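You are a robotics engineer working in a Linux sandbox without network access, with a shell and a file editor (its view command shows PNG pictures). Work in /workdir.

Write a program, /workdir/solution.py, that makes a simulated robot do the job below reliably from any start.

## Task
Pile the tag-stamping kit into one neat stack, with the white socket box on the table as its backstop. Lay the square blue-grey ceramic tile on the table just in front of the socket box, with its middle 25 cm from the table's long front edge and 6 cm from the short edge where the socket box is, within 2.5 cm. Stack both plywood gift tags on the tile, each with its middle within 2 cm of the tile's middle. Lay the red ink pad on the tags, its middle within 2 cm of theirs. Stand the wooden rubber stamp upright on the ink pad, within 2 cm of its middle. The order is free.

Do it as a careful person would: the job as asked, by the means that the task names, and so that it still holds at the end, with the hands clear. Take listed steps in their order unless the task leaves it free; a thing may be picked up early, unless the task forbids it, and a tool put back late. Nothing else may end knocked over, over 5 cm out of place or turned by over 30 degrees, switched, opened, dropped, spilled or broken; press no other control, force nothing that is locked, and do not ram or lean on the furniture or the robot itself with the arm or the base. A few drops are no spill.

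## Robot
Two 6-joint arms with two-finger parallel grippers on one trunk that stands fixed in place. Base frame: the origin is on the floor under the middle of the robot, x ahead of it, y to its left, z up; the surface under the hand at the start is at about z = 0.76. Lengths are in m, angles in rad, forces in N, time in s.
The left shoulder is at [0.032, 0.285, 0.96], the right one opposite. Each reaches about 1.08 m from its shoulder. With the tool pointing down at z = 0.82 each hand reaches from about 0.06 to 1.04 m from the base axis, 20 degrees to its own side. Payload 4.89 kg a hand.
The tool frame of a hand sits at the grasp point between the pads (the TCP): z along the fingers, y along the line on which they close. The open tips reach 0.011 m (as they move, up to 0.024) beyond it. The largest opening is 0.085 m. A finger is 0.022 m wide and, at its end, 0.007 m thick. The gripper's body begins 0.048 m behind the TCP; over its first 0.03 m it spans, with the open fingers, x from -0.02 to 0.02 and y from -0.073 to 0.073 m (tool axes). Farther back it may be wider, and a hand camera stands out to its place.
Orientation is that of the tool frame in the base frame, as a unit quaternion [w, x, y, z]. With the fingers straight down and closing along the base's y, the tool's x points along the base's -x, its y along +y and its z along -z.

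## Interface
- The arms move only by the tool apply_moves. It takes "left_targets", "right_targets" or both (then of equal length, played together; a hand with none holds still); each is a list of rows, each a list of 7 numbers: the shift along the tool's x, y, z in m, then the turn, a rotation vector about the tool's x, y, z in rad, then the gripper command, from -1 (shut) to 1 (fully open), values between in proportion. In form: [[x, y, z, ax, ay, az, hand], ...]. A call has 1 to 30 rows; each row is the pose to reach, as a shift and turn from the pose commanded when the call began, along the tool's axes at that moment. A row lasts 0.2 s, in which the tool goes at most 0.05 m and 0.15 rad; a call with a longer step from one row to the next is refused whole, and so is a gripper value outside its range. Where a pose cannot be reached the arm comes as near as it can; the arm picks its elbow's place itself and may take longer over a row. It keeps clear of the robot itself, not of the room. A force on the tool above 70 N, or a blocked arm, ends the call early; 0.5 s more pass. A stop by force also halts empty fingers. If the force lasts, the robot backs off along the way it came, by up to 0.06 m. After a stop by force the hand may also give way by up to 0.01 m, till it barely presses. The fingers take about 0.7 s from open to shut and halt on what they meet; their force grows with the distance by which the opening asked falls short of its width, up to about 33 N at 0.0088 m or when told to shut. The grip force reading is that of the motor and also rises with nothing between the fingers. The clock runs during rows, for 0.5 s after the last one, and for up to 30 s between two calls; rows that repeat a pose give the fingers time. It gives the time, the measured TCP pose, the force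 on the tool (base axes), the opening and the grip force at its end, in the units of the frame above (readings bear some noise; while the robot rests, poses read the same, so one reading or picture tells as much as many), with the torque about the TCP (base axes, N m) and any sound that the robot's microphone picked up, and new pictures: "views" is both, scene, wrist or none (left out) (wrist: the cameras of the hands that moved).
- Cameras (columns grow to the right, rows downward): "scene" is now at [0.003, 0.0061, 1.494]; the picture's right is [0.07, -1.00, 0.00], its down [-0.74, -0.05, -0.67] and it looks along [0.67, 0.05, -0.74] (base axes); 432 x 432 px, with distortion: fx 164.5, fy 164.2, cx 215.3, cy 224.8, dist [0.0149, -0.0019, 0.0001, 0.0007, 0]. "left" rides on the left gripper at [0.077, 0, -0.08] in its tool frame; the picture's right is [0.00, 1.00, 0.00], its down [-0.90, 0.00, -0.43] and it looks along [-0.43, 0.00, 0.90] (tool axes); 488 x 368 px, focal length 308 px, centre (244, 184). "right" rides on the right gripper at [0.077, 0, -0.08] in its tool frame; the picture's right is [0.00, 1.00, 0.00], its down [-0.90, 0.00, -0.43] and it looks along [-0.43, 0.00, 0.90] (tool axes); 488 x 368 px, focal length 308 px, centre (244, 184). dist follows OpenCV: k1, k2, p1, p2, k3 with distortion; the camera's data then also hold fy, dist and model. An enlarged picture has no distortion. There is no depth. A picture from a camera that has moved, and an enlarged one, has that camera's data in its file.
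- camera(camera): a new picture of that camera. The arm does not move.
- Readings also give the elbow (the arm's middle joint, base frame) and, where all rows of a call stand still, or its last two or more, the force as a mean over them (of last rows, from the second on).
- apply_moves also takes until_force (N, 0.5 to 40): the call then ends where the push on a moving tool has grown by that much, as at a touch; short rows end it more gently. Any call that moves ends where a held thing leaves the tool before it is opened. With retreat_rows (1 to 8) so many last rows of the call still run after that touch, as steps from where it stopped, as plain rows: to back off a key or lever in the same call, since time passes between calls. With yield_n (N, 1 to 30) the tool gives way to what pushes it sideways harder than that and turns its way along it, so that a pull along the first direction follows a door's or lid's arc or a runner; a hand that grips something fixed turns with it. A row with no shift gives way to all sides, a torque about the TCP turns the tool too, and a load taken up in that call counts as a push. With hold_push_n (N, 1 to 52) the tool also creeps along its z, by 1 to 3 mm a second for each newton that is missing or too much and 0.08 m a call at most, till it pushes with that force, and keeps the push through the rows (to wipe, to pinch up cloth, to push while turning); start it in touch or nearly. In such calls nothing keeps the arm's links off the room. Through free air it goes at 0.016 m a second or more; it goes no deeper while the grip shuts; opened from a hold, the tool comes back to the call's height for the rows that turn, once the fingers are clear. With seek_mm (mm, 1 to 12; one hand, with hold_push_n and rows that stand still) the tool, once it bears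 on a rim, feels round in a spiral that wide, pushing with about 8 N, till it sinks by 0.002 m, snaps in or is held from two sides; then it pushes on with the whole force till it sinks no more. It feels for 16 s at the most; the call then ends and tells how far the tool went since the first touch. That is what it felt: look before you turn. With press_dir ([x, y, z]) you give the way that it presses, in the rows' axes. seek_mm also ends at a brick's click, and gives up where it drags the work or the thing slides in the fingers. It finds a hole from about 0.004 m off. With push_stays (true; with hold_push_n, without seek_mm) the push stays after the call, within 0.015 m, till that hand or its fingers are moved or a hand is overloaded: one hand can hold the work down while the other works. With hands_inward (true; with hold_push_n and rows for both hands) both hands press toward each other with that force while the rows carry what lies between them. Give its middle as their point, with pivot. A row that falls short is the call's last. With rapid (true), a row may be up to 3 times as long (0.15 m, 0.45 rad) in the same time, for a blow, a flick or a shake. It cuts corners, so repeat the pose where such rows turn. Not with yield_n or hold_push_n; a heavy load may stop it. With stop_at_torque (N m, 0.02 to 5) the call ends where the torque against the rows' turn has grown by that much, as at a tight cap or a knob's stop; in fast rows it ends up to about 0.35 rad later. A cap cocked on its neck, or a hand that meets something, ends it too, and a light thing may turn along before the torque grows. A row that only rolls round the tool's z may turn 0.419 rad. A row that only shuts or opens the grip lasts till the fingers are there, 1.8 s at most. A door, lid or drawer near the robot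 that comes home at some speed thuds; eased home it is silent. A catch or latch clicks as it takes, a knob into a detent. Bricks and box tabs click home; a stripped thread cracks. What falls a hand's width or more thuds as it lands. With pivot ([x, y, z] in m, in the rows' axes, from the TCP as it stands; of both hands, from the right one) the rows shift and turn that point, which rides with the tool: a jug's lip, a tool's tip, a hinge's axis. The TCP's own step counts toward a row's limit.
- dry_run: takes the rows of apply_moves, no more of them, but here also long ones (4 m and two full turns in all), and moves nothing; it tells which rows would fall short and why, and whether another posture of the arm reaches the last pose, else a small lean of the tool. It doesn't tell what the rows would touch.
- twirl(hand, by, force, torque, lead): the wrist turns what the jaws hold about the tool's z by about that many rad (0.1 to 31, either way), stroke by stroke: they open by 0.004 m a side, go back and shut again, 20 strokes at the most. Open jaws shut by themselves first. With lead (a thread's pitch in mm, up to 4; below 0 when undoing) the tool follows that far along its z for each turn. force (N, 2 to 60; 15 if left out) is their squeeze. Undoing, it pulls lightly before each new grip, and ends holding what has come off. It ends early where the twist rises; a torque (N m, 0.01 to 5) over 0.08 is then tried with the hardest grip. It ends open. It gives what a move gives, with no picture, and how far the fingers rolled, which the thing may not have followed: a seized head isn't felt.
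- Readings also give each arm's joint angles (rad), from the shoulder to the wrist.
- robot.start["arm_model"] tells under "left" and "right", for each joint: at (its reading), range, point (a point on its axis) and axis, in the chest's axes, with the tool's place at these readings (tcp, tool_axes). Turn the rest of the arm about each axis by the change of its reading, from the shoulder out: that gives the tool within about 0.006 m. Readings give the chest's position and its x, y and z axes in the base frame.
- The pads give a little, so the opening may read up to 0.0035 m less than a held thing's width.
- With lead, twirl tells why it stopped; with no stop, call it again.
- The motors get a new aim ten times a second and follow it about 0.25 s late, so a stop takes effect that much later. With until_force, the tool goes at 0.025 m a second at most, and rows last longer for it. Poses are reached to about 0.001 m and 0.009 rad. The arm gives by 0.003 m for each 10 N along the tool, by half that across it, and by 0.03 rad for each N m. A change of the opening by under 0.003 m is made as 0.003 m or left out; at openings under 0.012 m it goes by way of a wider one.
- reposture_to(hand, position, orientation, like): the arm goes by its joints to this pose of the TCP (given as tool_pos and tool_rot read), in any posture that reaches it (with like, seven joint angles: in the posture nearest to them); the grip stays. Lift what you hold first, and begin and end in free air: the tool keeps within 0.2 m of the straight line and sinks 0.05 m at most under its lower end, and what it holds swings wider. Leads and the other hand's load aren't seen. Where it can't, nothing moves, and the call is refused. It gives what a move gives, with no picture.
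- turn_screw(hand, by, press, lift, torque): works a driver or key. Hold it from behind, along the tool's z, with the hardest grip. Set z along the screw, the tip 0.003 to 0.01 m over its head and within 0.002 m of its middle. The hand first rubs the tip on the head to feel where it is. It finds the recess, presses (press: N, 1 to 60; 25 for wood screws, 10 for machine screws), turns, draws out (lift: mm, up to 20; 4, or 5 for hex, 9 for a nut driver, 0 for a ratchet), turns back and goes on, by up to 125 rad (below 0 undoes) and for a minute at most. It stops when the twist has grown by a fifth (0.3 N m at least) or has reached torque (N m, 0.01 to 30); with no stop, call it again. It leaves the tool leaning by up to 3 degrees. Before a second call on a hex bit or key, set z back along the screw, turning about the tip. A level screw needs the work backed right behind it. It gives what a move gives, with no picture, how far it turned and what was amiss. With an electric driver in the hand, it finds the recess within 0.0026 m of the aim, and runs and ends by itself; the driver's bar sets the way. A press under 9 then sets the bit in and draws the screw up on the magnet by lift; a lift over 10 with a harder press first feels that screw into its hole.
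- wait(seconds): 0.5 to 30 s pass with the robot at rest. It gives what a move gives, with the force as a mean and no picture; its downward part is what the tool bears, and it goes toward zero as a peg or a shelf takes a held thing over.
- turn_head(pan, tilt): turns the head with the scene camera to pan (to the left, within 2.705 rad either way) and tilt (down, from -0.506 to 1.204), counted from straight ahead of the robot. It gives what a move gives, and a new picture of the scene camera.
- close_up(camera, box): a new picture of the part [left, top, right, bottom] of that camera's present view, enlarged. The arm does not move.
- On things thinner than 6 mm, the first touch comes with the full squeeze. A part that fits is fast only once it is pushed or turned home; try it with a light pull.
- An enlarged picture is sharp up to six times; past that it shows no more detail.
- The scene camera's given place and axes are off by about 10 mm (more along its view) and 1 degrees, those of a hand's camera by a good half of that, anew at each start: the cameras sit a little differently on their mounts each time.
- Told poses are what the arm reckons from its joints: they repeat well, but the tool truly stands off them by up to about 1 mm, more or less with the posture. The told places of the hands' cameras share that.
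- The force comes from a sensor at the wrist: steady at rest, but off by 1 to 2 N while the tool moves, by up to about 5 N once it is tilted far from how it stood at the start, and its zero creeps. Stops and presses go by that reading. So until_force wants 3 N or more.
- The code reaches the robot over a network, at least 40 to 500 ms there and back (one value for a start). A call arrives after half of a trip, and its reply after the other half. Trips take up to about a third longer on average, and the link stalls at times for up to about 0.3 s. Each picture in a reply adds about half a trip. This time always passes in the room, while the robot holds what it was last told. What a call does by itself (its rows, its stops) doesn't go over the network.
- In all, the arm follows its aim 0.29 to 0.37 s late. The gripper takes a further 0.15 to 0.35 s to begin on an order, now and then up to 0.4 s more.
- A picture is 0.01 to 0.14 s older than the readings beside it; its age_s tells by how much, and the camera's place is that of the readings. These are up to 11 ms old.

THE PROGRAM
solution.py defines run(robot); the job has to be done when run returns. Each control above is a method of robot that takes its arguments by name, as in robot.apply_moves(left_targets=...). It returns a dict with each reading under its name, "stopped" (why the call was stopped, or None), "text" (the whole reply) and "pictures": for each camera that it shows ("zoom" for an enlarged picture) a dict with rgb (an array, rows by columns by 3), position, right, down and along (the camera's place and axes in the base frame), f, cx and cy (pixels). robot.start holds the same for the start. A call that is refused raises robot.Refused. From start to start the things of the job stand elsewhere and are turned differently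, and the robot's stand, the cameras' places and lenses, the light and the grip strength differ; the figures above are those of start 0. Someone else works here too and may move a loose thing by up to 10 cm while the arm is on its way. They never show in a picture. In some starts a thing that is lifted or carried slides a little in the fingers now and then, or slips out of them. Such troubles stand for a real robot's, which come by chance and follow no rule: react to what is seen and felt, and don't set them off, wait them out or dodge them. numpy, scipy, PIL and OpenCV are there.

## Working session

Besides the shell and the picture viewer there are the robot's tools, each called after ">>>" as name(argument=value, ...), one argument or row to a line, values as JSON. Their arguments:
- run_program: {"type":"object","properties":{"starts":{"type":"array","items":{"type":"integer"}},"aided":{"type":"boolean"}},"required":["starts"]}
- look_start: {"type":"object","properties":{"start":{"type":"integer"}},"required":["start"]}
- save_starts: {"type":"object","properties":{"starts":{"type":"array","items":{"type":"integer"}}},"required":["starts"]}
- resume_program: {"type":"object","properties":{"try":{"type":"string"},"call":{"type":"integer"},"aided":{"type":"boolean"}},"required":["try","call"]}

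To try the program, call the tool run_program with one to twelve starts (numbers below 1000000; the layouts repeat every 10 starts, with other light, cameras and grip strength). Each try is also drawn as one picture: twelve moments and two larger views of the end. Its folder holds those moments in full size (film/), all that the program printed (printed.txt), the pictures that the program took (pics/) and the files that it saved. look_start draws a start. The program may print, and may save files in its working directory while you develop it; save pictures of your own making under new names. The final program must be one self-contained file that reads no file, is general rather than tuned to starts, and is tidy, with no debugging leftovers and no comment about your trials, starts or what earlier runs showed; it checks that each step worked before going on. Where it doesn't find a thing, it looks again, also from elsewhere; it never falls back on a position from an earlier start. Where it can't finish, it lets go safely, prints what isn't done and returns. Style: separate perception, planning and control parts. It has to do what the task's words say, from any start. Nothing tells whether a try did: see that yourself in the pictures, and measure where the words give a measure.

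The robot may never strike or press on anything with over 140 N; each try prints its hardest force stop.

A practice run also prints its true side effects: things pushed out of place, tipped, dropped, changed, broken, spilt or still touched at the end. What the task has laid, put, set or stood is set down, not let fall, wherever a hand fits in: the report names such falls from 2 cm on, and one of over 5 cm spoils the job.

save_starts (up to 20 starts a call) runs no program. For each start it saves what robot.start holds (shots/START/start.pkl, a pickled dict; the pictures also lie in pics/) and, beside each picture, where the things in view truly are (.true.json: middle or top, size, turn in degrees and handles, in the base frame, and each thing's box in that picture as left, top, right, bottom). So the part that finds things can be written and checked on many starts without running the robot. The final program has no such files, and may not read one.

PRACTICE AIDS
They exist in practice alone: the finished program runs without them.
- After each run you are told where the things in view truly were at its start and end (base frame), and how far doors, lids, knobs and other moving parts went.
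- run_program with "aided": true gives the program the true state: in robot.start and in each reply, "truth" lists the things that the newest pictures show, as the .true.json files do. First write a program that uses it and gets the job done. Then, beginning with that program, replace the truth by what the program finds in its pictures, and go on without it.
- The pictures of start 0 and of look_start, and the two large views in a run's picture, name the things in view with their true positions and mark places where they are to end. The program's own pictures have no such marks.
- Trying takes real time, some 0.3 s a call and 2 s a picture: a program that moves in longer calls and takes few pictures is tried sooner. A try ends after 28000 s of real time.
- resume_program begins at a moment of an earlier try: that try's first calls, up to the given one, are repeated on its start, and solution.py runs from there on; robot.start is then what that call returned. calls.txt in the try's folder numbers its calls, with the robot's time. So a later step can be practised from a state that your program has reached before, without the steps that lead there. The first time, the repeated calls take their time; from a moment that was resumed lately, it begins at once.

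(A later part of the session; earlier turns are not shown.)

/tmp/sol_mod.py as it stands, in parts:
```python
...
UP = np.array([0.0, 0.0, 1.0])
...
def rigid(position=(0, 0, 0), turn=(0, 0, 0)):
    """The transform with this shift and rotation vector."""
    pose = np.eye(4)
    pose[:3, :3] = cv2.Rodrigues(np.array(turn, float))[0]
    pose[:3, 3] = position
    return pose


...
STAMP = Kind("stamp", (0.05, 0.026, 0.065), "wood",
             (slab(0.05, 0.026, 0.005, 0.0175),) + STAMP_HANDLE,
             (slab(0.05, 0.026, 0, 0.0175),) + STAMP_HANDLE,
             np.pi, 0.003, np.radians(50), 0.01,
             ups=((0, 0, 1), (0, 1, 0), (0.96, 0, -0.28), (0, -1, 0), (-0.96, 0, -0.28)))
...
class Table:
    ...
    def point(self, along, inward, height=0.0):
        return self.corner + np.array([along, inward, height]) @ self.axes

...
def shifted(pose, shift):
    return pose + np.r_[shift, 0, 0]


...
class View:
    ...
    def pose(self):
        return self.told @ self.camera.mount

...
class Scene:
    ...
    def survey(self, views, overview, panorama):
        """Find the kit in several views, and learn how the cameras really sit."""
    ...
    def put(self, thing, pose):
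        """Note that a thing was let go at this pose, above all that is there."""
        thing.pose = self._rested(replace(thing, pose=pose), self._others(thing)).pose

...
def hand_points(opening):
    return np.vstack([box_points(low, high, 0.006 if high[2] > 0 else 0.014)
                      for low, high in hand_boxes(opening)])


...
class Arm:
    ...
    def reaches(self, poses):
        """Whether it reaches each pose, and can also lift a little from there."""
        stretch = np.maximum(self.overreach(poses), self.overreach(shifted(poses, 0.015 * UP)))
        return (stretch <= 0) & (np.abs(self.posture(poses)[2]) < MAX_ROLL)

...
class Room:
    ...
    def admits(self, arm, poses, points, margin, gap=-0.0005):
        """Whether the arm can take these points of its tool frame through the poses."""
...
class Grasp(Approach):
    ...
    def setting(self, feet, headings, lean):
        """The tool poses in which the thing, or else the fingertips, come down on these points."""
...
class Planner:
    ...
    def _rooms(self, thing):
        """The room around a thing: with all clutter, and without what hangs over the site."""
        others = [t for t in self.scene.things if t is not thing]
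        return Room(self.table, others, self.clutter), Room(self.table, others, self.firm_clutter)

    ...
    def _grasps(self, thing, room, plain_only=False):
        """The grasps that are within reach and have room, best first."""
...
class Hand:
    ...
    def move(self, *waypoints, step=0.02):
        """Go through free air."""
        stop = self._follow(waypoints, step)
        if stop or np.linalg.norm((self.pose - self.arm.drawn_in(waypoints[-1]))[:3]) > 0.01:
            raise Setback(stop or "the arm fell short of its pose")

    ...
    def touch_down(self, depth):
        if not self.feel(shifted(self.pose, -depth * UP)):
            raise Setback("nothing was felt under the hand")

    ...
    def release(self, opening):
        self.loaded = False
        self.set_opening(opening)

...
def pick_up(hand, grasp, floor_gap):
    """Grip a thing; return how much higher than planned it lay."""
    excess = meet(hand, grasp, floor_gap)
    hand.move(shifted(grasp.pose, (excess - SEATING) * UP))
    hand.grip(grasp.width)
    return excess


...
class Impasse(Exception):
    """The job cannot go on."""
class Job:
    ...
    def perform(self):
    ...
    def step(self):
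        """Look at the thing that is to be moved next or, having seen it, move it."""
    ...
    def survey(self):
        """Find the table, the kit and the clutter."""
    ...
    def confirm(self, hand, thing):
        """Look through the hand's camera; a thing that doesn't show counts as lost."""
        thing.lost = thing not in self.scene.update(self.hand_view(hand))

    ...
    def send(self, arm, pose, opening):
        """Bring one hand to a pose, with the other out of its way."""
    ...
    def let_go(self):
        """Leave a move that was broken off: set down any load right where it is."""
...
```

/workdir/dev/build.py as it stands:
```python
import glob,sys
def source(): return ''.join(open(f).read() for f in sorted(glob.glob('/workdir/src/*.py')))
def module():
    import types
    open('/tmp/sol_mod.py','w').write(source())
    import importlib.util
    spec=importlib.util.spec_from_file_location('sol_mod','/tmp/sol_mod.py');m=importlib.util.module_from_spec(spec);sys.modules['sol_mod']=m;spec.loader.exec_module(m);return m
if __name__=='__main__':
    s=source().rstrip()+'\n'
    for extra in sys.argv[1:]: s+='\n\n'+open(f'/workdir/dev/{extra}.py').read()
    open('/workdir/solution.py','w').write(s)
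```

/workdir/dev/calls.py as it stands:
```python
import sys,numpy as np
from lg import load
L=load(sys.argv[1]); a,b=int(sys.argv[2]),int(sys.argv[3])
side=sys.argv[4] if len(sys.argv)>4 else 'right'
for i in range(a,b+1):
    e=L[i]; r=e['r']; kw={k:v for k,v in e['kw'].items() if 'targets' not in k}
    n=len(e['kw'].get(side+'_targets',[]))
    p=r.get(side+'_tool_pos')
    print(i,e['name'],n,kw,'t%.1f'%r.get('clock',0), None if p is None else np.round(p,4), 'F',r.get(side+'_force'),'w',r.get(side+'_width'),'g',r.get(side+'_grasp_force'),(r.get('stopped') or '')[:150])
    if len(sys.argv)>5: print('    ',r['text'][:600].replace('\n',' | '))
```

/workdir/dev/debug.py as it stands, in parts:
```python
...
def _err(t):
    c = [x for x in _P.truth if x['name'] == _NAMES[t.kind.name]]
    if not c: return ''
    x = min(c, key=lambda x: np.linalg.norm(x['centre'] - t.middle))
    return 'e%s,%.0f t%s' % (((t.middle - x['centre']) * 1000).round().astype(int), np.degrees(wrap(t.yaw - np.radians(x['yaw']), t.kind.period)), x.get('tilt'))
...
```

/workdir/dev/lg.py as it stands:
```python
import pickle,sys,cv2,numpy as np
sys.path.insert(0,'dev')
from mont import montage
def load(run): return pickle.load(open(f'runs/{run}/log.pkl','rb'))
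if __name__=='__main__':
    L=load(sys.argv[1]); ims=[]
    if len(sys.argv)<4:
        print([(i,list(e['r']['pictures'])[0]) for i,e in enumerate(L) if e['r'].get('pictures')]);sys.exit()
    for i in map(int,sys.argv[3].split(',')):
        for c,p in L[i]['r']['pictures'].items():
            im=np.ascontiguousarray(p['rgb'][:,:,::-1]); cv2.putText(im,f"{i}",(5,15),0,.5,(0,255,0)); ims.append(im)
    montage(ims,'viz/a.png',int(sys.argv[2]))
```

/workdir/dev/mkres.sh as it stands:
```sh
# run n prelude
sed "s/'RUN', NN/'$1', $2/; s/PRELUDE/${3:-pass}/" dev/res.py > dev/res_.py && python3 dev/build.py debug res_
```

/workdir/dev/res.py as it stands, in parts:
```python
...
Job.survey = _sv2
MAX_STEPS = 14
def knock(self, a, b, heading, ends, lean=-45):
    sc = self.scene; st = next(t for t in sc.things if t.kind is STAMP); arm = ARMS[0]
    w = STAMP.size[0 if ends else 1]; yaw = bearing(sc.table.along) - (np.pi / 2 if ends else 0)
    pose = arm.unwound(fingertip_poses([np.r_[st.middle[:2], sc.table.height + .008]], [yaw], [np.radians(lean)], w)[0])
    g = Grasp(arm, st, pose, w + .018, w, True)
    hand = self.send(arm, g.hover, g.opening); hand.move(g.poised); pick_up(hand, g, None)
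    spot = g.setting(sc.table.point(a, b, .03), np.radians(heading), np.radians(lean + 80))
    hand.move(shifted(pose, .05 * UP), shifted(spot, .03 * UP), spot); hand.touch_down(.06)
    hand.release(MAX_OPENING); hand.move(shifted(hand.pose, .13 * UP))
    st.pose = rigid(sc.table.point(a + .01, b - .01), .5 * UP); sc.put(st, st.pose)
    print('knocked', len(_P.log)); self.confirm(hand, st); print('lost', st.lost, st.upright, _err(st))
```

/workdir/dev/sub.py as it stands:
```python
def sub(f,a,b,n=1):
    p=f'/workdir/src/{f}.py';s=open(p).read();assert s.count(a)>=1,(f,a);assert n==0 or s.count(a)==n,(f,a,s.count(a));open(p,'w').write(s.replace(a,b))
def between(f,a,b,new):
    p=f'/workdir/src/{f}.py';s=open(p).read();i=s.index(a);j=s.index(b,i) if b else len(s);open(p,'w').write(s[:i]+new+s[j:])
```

>>> resume_program(
  try="015_start26",
  call=175,
  aided=true,
)

```text
start 26: the program ran to its end; ended at 454 s after 43 calls; force stops 0; side effects: none; picture: runs/018_start26/film.png
truly, at the start (base frame, m): drip tile middle [0.822, 0.013, 0.763], turned -135.0 degrees; craft table top top [1.319, 0.166, 0.76], turned -135.0 degrees; plywood gift tag middle [0.733, -0.104, 0.761], turned -135.0 degrees; plywood gift tag middle [0.688, -0.074, 0.761], turned -135.0 degrees; ink pad middle [1.022, 0.126, 0.767], turned -135.0 degrees; rubber stamp middle [0.779, 0.098, 0.792], turned -135.0 degrees; glue gun plug middle [0.827, -0.262, 0.803], turned -135.0 degrees; glue gun cord middle [0.979, -0.313, 0.768]
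truly, at the end (base frame, m): drip tile middle [0.757, -0.196, 0.763], turned 135.0 degrees; craft table top top [1.319, 0.166, 0.76], turned -135.0 degrees; plywood gift tag middle [0.759, -0.198, 0.77], turned 135.0 degrees; plywood gift tag middle [0.758, -0.197, 0.767], turned 135.0 degrees; ink pad middle [0.758, -0.198, 0.779], turned 135.0 degrees; rubber stamp middle [0.751, -0.197, 0.819], turned 135.0 degrees; pencil middle [0.449, -0.689, 0.824], turned -132.0 degrees; foam bud middle [0.463, -0.767, 0.839], turned -135.0 degrees; foam bud middle [0.499, -0.803, 0.839], turned -135.0 degrees; foam bud tray middle [0.481, -0.82, 0.835], turned -135.0 degrees; foam bud middle [0.534, -0.838, 0.839], turned -135.0 degrees
Setback: the jaws stopped at 0.014 m instead of 0.026 m
#13 c R stamp (0.271 0.049 0.032) h46 l0 o44 off0 -> STACK-0(0.045 0.237 0.059) h-45 z0.047
Setback: the stamp has slid down to its knob
  #21 tamp MOVED 9 to (0.051 0.159 0.032) e[ 2 -2  2],0 t0
#28 c R stamp (0.051 0.160 0.032) h-47 l0 o44 off-0 -> STACK-0(0.041 0.241 0.059) h-45 z0.047
The kit is stacked.
calls 44 cpu 3
```

```bash
cd /workdir && python3 dev/calls.py 015_start20 140 148 | cut -c1-100; sh dev/mkres.sh 015_start20 4 "knock(self, .07, .13, 10, False)"
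```

```text
140 apply_moves 0 {'until_force': 5} t320.9 [ 0.4494 -0.499   1.1001] F [-0.4, -0.2, 0.3] w 0.0851 g
141 apply_moves 0 {'until_force': 3.5} t322.9 [ 0.4493 -0.4991  1.1001] F [-0.4, -0.3, 0.2] w 0.0851
142 apply_moves 0 {} t325.1 [ 0.4494 -0.4991  1.1001] F [-0.4, -0.2, 0.2] w 0.0851 g 0.0 
143 apply_moves 0 {} t327.2 [ 0.4494 -0.4991  1.1001] F [-0.2, -0.3, 0.3] w 0.0851 g 0.1 
144 camera 0 {'camera': 'left'} t0.0 None F None w None g None 
145 apply_moves 0 {} t332.3 [ 0.4494 -0.499   1.1001] F [-0.3, -0.1, 0.4] w 0.0851 g 0.0 
146 close_up 0 {'camera': 'scene', 'box': [140, 140, 290, 290]} t0.0 None F None w None g None 
147 camera 0 {'camera': 'left'} t0.0 None F None w None g None 
148 apply_moves 0 {} t334.7 [ 0.4494 -0.4991  1.1001] F [-0.3, -0.2, 0.2] w 0.0851 g 0.1 
```

>>> resume_program(
  try="015_start20",
  call=142,
  aided=true,
)

```text
start 20: the program ran to its end; ended at 389 s after 26 calls; force stops 0; side effects: none; picture: runs/019_start20/film.png
truly, at the start (base frame, m): drip tile middle [0.718, 0.046, 0.763], turned -135.0 degrees; craft table top top [1.248, 0.166, 0.76], turned -135.0 degrees; plywood gift tag middle [0.634, -0.125, 0.761], turned -135.0 degrees; plywood gift tag middle [0.556, -0.071, 0.761], turned -135.0 degrees; ink pad middle [0.994, 0.119, 0.767], turned -135.0 degrees; rubber stamp middle [0.739, -0.052, 0.792], turned -135.0 degrees; glue gun plug middle [0.757, -0.262, 0.803], turned -135.0 degrees; glue gun cord middle [0.908, -0.313, 0.768]; tumbler middle [0.841, -0.728, 0.866], turned -135.0 degrees
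truly, at the end (base frame, m): drip tile middle [0.687, -0.195, 0.763], turned 135.0 degrees; craft table top top [1.248, 0.166, 0.76], turned -135.0 degrees; plywood gift tag middle [0.689, -0.196, 0.77], turned 135.0 degrees; plywood gift tag middle [0.685, -0.196, 0.767], turned -45.0 degrees; ink pad middle [0.685, -0.198, 0.779], turned 135.0 degrees; rubber stamp middle [0.681, -0.2, 0.819], turned 135.0 degrees; pencil middle [0.378, -0.689, 0.824], turned -132.0 degrees; foam bud middle [0.392, -0.767, 0.839], turned -135.0 degrees; foam bud middle [0.428, -0.803, 0.839], turned -135.0 degrees; foam bud tray middle [0.41, -0.82, 0.835], turned -135.0 degrees
Setback: a finger met something beside the stamp
#11 c R stamp (0.186 0.180 0.032) h45 l0 o44 off0 -> STACK+0(0.041 0.241 0.059) h-45 z0.047
The kit is stacked.
calls 27 cpu 2
```

```bash
cd /workdir && python3 dev/calls.py 019_start20 1 8 | cut -c1-260; python3 dev/calls.py 018_start26 1 6 | cut -c1-200; grep -n "sound\|Refused" runs/019_start20/printed.txt
```

```text
1 apply_moves 0 {} t330.9 [ 0.4494 -0.4991  1.1002] F [0.5, 0.3, -0.2] w 0.0851 g 0.0 
2 apply_moves 0 {} t332.6 [ 0.4494 -0.4992  1.1002] F [0.3, 0.4, 0.0] w 0.0851 g 0.0 
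3 apply_moves 19 {} t337.5 [ 0.6748 -0.0812  0.8903] F [-4.0, 0.9, 1.2] w 0.044 g 0.0 
4 apply_moves 5 {} t339.5 [ 0.6818 -0.0781  0.8549] F [-4.5, 1.5, 1.6] w 0.044 g 0.1 
5 apply_moves 24 {'until_force': 6} t345.1 [ 0.6887 -0.0745  0.8032] F [-5.2, -0.3, 3.7] w 0.044 g 0.1 stopped in row 24 (right hand): the force on the tool changed by as much as was asked; the commanded pose now lies on the row's line, as far along as 
6 apply_moves 12 {} t348.5 [ 0.7381 -0.0527  0.8893] F [0.5, -0.1, 0.9] w 0.044 g 0.0 
7 close_up 0 {'camera': 'scene', 'box': [140, 140, 290, 290]} t0.0 None F None w None g None 
8 camera 0 {'camera': 'right'} t0.0 None F None w None g None 
1 apply_moves 10 {} t367.2 [ 0.6163 -0.0187  0.8901] F [-2.2, 0.6, 0.8] w 0.0439 g 0.0 
2 apply_moves 11 {} t370.2 [ 0.6217 -0.0154  0.8556] F [-2.1, 0.8, 1.5] w 0.0439 g 0.1 
3 apply_moves 24 {'until_force': 6} t375.8 [ 0.6337 -0.0062  0.829 ] F [-2.3, 0.7, 0.5] w 0.0439 g 0.1 
4 apply_moves 24 {'until_force': 6} t381.4 [ 0.6285 -0.009   0.8014] F [-2.5, 0.6, 0.8] w 0.0439 g 0.1 
5 apply_moves 7 {'until_force': 6} t383.7 [ 0.627  -0.0109  0.7941] F [-1.9, 0.7, 0.9] w 0.0439 g 0.1 
6 apply_moves 11 {} t386.7 [ 0.6263 -0.0103  0.7933] F [-1.8, 0.6, 0.8] w 0.0439 g 0.0 
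```

```bash
cd /workdir && python3 - <<'E'
p='dev/res.py';s=open(p).read()
s=s[:s.index('def knock')]+'''def knock(self, a, b, ends, turn=0):
    sc = self.scene; st = next(t for t in sc.things if t.kind is STAMP); P = self.planner
    room = P._rooms(st)[0]
    for g in P._grasps(st, room):
        if (g.width > .04) != ends or not .6 < abs(g.pose[4]) < .8: continue
        spots = [g.setting(sc.table.point(a, b, .027 * (b > .2)), g.pose[3] + np.radians(turn + t), g.pose[4] - np.sign(g.pose[4]) * 1.35) for t in (0, 45, -45, 90, -90)]
        spots = [s for s in spots if g.arm.reaches(s) and g.arm.reaches(shifted(s, .03 * UP)) and room.admits(g.arm, shifted(s, .02 * UP)[None], hand_points(g.opening), .002)]
        if spots: break
    else: raise Impasse('no knock')
    spot = spots[0]; print(g.arm.side, g.pose.round(2), spot.round(2))
    hand = self.send(g.arm, g.hover, g.opening); hand.move(g.poised); pick_up(hand, g, None)
    hand.move(shifted(g.pose, .05 * UP), shifted(spot, .05 * UP), shifted(spot, .02 * UP)); hand.touch_down(.06)
    hand.release(g.opening); hand.move(shifted(hand.pose, .13 * UP))
    st.pose = rigid(sc.table.point(a + .01, b - .01), .5 * UP); sc.put(st, st.pose)
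    print('knocked', len(_P.log)); self.confirm(hand, st); print('lost', st.lost, st.upright, _err(st))
'''
open(p,'w').write(s)
E
sh dev/mkres.sh 015_start20 4 "knock(self, .09, .12, False)"
```

```text
(no output)
```

>>> resume_program(
  try="015_start20",
  call=142,
  aided=true,
)

```text
start 20: the program ran to its end; ended at 461 s after 53 calls; force stops 0; side effects: none; picture: runs/020_start20/film.png
truly, at the start (base frame, m): drip tile middle [0.718, 0.046, 0.763], turned -135.0 degrees; craft table top top [1.248, 0.166, 0.76], turned -135.0 degrees; plywood gift tag middle [0.634, -0.125, 0.761], turned -135.0 degrees; plywood gift tag middle [0.556, -0.071, 0.761], turned -135.0 degrees; ink pad middle [0.994, 0.119, 0.767], turned -135.0 degrees; rubber stamp middle [0.739, -0.052, 0.792], turned -135.0 degrees; glue gun plug middle [0.757, -0.262, 0.803], turned -135.0 degrees; glue gun cord middle [0.908, -0.313, 0.768]; tumbler middle [0.841, -0.728, 0.866], turned -135.0 degrees
truly, at the end (base frame, m): drip tile middle [0.687, -0.195, 0.763], turned 135.0 degrees; craft table top top [1.248, 0.166, 0.76], turned -135.0 degrees; plywood gift tag middle [0.69, -0.196, 0.77], turned 135.0 degrees; plywood gift tag middle [0.685, -0.196, 0.767], turned -45.0 degrees; ink pad middle [0.685, -0.198, 0.779], turned 135.0 degrees; rubber stamp middle [0.681, -0.2, 0.819], turned 135.0 degrees; pencil middle [0.378, -0.689, 0.824], turned -132.0 degrees; foam bud middle [0.392, -0.767, 0.839], turned -135.0 degrees; foam bud middle [0.428, -0.803, 0.839], turned -135.0 degrees; foam bud tray middle [0.41, -0.82, 0.835], turned -135.0 degrees
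right [ 0.73 -0.06  0.79 -2.36 -0.61] [ 0.65 -0.06  0.81 -2.36  0.74]
knocked 13
lost True True e[-34 -21  15],-16 t107
  #16 tamp MOVED 39 to (0.135 0.120 0.020) e[-2 -3  2],0 t107
#23 c R stamp TILT106 (0.137 0.119 0.020) h-134 l35 o44 off-12 -> (0.186 0.123 0.038) h-89 z0.016
  #30 tamp MOVED 8 to (0.180 0.129 0.032) e[0 2 2],-1 t0
#37 c R stamp (0.179 0.132 0.032) h91 l0 o44 off0 -> STACK+0(0.041 0.241 0.059) h-45 z0.047
The kit is stacked.
calls 54 cpu 3
```

```bash
cd /workdir && sh dev/mkres.sh 015_start20 4 "knock(self, .10, .13, True)"
```

```text
(no output)
```

>>> resume_program(
  try="015_start20",
  call=142,
  aided=true,
)

```text
start 20: the program ran to its end; ended at 442 s after 48 calls; force stops 0; side effects: none; picture: runs/021_start20/film.png
truly, at the start (base frame, m): drip tile middle [0.718, 0.046, 0.763], turned -135.0 degrees; craft table top top [1.248, 0.166, 0.76], turned -135.0 degrees; plywood gift tag middle [0.634, -0.125, 0.761], turned -135.0 degrees; plywood gift tag middle [0.556, -0.071, 0.761], turned -135.0 degrees; ink pad middle [0.994, 0.119, 0.767], turned -135.0 degrees; rubber stamp middle [0.739, -0.052, 0.792], turned -135.0 degrees; glue gun plug middle [0.757, -0.262, 0.803], turned -135.0 degrees; glue gun cord middle [0.908, -0.313, 0.768]; tumbler middle [0.841, -0.728, 0.866], turned -135.0 degrees
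truly, at the end (base frame, m): drip tile middle [0.687, -0.195, 0.763], turned 135.0 degrees; craft table top top [1.248, 0.166, 0.76], turned -135.0 degrees; plywood gift tag middle [0.69, -0.196, 0.77], turned 135.0 degrees; plywood gift tag middle [0.685, -0.196, 0.767], turned -45.0 degrees; ink pad middle [0.685, -0.198, 0.779], turned 135.0 degrees; rubber stamp middle [0.681, -0.2, 0.819], turned 136.0 degrees; pencil middle [0.378, -0.689, 0.824], turned -132.0 degrees; foam bud middle [0.392, -0.767, 0.839], turned -135.0 degrees; foam bud middle [0.428, -0.803, 0.839], turned -135.0 degrees; foam bud tray middle [0.41, -0.82, 0.835], turned -135.0 degrees
right [ 0.73 -0.04  0.79 -0.79  0.61] [ 0.66 -0.1   0.79 -0.79 -0.74]
knocked 12
  #12 tamp MOVED 46 to (0.099 0.160 0.013) e[-3 -1  1],0 t90
lost False False e[-3 -1  1],0 t90
  #15  pad MOVED 4 to (0.043 0.245 0.019) e[-1 -2  2],0 t0
#19 c R stamp TILT90 (0.099 0.158 0.013) h-44 l-55 o68 off7 -> (0.180 0.170 0.032) h-44 z0.016
  down dz -3.8
  #27 tamp MOVED 6 to (0.179 0.165 0.032) e[-5  2  2],0 t0
  #30 tamp MOVED 5 to (0.178 0.170 0.032) e[-1 -2  2],-0 t0
#33 c R stamp (0.178 0.170 0.032) h46 l0 o44 off0 -> STACK+0(0.040 0.241 0.059) h-45 z0.047
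The kit is stacked.
calls 49 cpu 5
```

```bash
cd /workdir && sh dev/mkres.sh 015_start20 4 "knock(self, .04, .225, False, 90)"
```

```text
(no output)
```

>>> resume_program(
  try="015_start20",
  call=142,
  aided=true,
)

```text
start 20: the program ran to its end; ended at 630 s after 123 calls; force stops 0; side effects: stamp tipped; picture: runs/022_start20/film.png
truly, at the start (base frame, m): drip tile middle [0.718, 0.046, 0.763], turned -135.0 degrees; craft table top top [1.248, 0.166, 0.76], turned -135.0 degrees; plywood gift tag middle [0.634, -0.125, 0.761], turned -135.0 degrees; plywood gift tag middle [0.556, -0.071, 0.761], turned -135.0 degrees; ink pad middle [0.994, 0.119, 0.767], turned -135.0 degrees; rubber stamp middle [0.739, -0.052, 0.792], turned -135.0 degrees; glue gun plug middle [0.757, -0.262, 0.803], turned -135.0 degrees; glue gun cord middle [0.908, -0.313, 0.768]; tumbler middle [0.841, -0.728, 0.866], turned -135.0 degrees
truly, at the end (base frame, m): drip tile middle [0.687, -0.195, 0.763], turned 135.0 degrees; craft table top top [1.248, 0.166, 0.76], turned -135.0 degrees; plywood gift tag middle [0.685, -0.196, 0.767], turned -45.0 degrees; ink pad middle [0.685, -0.198, 0.779], turned 135.0 degrees; rubber stamp middle [0.646, -0.168, 0.789], turned 135.0 degrees; pencil middle [0.378, -0.689, 0.824], turned -132.0 degrees; foam bud middle [0.392, -0.767, 0.839], turned -135.0 degrees; foam bud middle [0.428, -0.803, 0.839], turned -135.0 degrees; foam bud tray middle [0.41, -0.82, 0.835], turned -135.0 degrees
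right [ 0.73 -0.06  0.79 -2.36 -0.61] [ 0.65 -0.17  0.83 -0.79  0.74]
knocked 14
lost True True e[21 -6 32],74 t142
  #18 tamp MOVED 49 to (0.040 0.175 0.032) e[-13  15   5],-1 t142
  #20 tamp MOVED 16 to (0.039 0.187 0.044) e[-6  5 16],-30 t142
  #25 tamp MOVED 23 to (0.038 0.167 0.032) e[-21  19   5],4 t142
  #27 tamp MOVED 23 to (0.039 0.187 0.043) e[-6  5 15],-31 t142
  #32 tamp MOVED 23 to (0.038 0.167 0.032) e[-21  19   5],5 t142
  #34 tamp MOVED 23 to (0.039 0.187 0.043) e[-7  5 15],-31 t142
  #48 tamp MOVED 23 to (0.038 0.167 0.032) e[-21  19   5],5 t142
  #50 tamp MOVED 23 to (0.038 0.187 0.043) e[-7  5 15],-31 t142
  #55 tamp MOVED 22 to (0.037 0.167 0.032) e[-21  19   5],5 t142
  #57 tamp MOVED 22 to (0.039 0.187 0.043) e[-6  6 15],-31 t142
  #62 tamp MOVED 22 to (0.038 0.167 0.032) e[-21  19   5],4 t142
  #64 tamp MOVED 22 to (0.039 0.187 0.043) e[-7  6 15],-31 t142
  #87 tamp MOVED 22 to (0.041 0.167 0.032) e[-19  21   5],-8 t142
  #89 tamp MOVED 21 to (0.039 0.186 0.042) e[-7  6 14],-32 t142
  #103 tamp MOVED 22 to (0.041 0.167 0.032) e[-19  21   5],-7 t142
  #105 tamp MOVED 22 to (0.039 0.186 0.042) e[-7  6 14],-32 t142
  #119 tamp MOVED 22 to (0.038 0.167 0.032) e[-21  19   5],5 t142
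  #121 tamp MOVED 22 to (0.039 0.187 0.043) e[-7  5 15],-31 t142
Stopped because too many steps came to nothing. Not on the stack: stamp.
calls 124 cpu 40
```

```bash
cd /workdir && python3 - <<'E'
import sys; sys.path.insert(0,'/workdir/dev')
from sub import sub,between
sub('g_job','MAX_STEPS = 120\n','MAX_MOVES = 40\nMAX_LOOKS = 15  # between two moves\n')
between('g_job','    def perform(self):','    def step(self):','''    def perform(self):
        while not self.finished:
            self.looks += 1
            if self.looks > MAX_LOOKS or self.moves > MAX_MOVES:
                raise Impasse("too many steps came to nothing")
            try:
                self.let_go()
                if self.planner is None:
                    self.survey()
                self.step()
            except (Setback, self.robot.Refused) as setback:
                print(f"Setback: {setback}")

''')
sub('g_job','''        self.finished = False
''','''        self.moves = self.looks = 0
        self.finished = False
''')
sub('g_job','''            self.sighted.clear()
''','''            self.sighted.clear()
            self.moves, self.looks = self.moves + 1, 0
''')
E
sed -i 's/^MAX_STEPS = 14/MAX_MOVES = 8/' dev/res.py; python3 dev/build.py debug
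```

```text
(no output)
```

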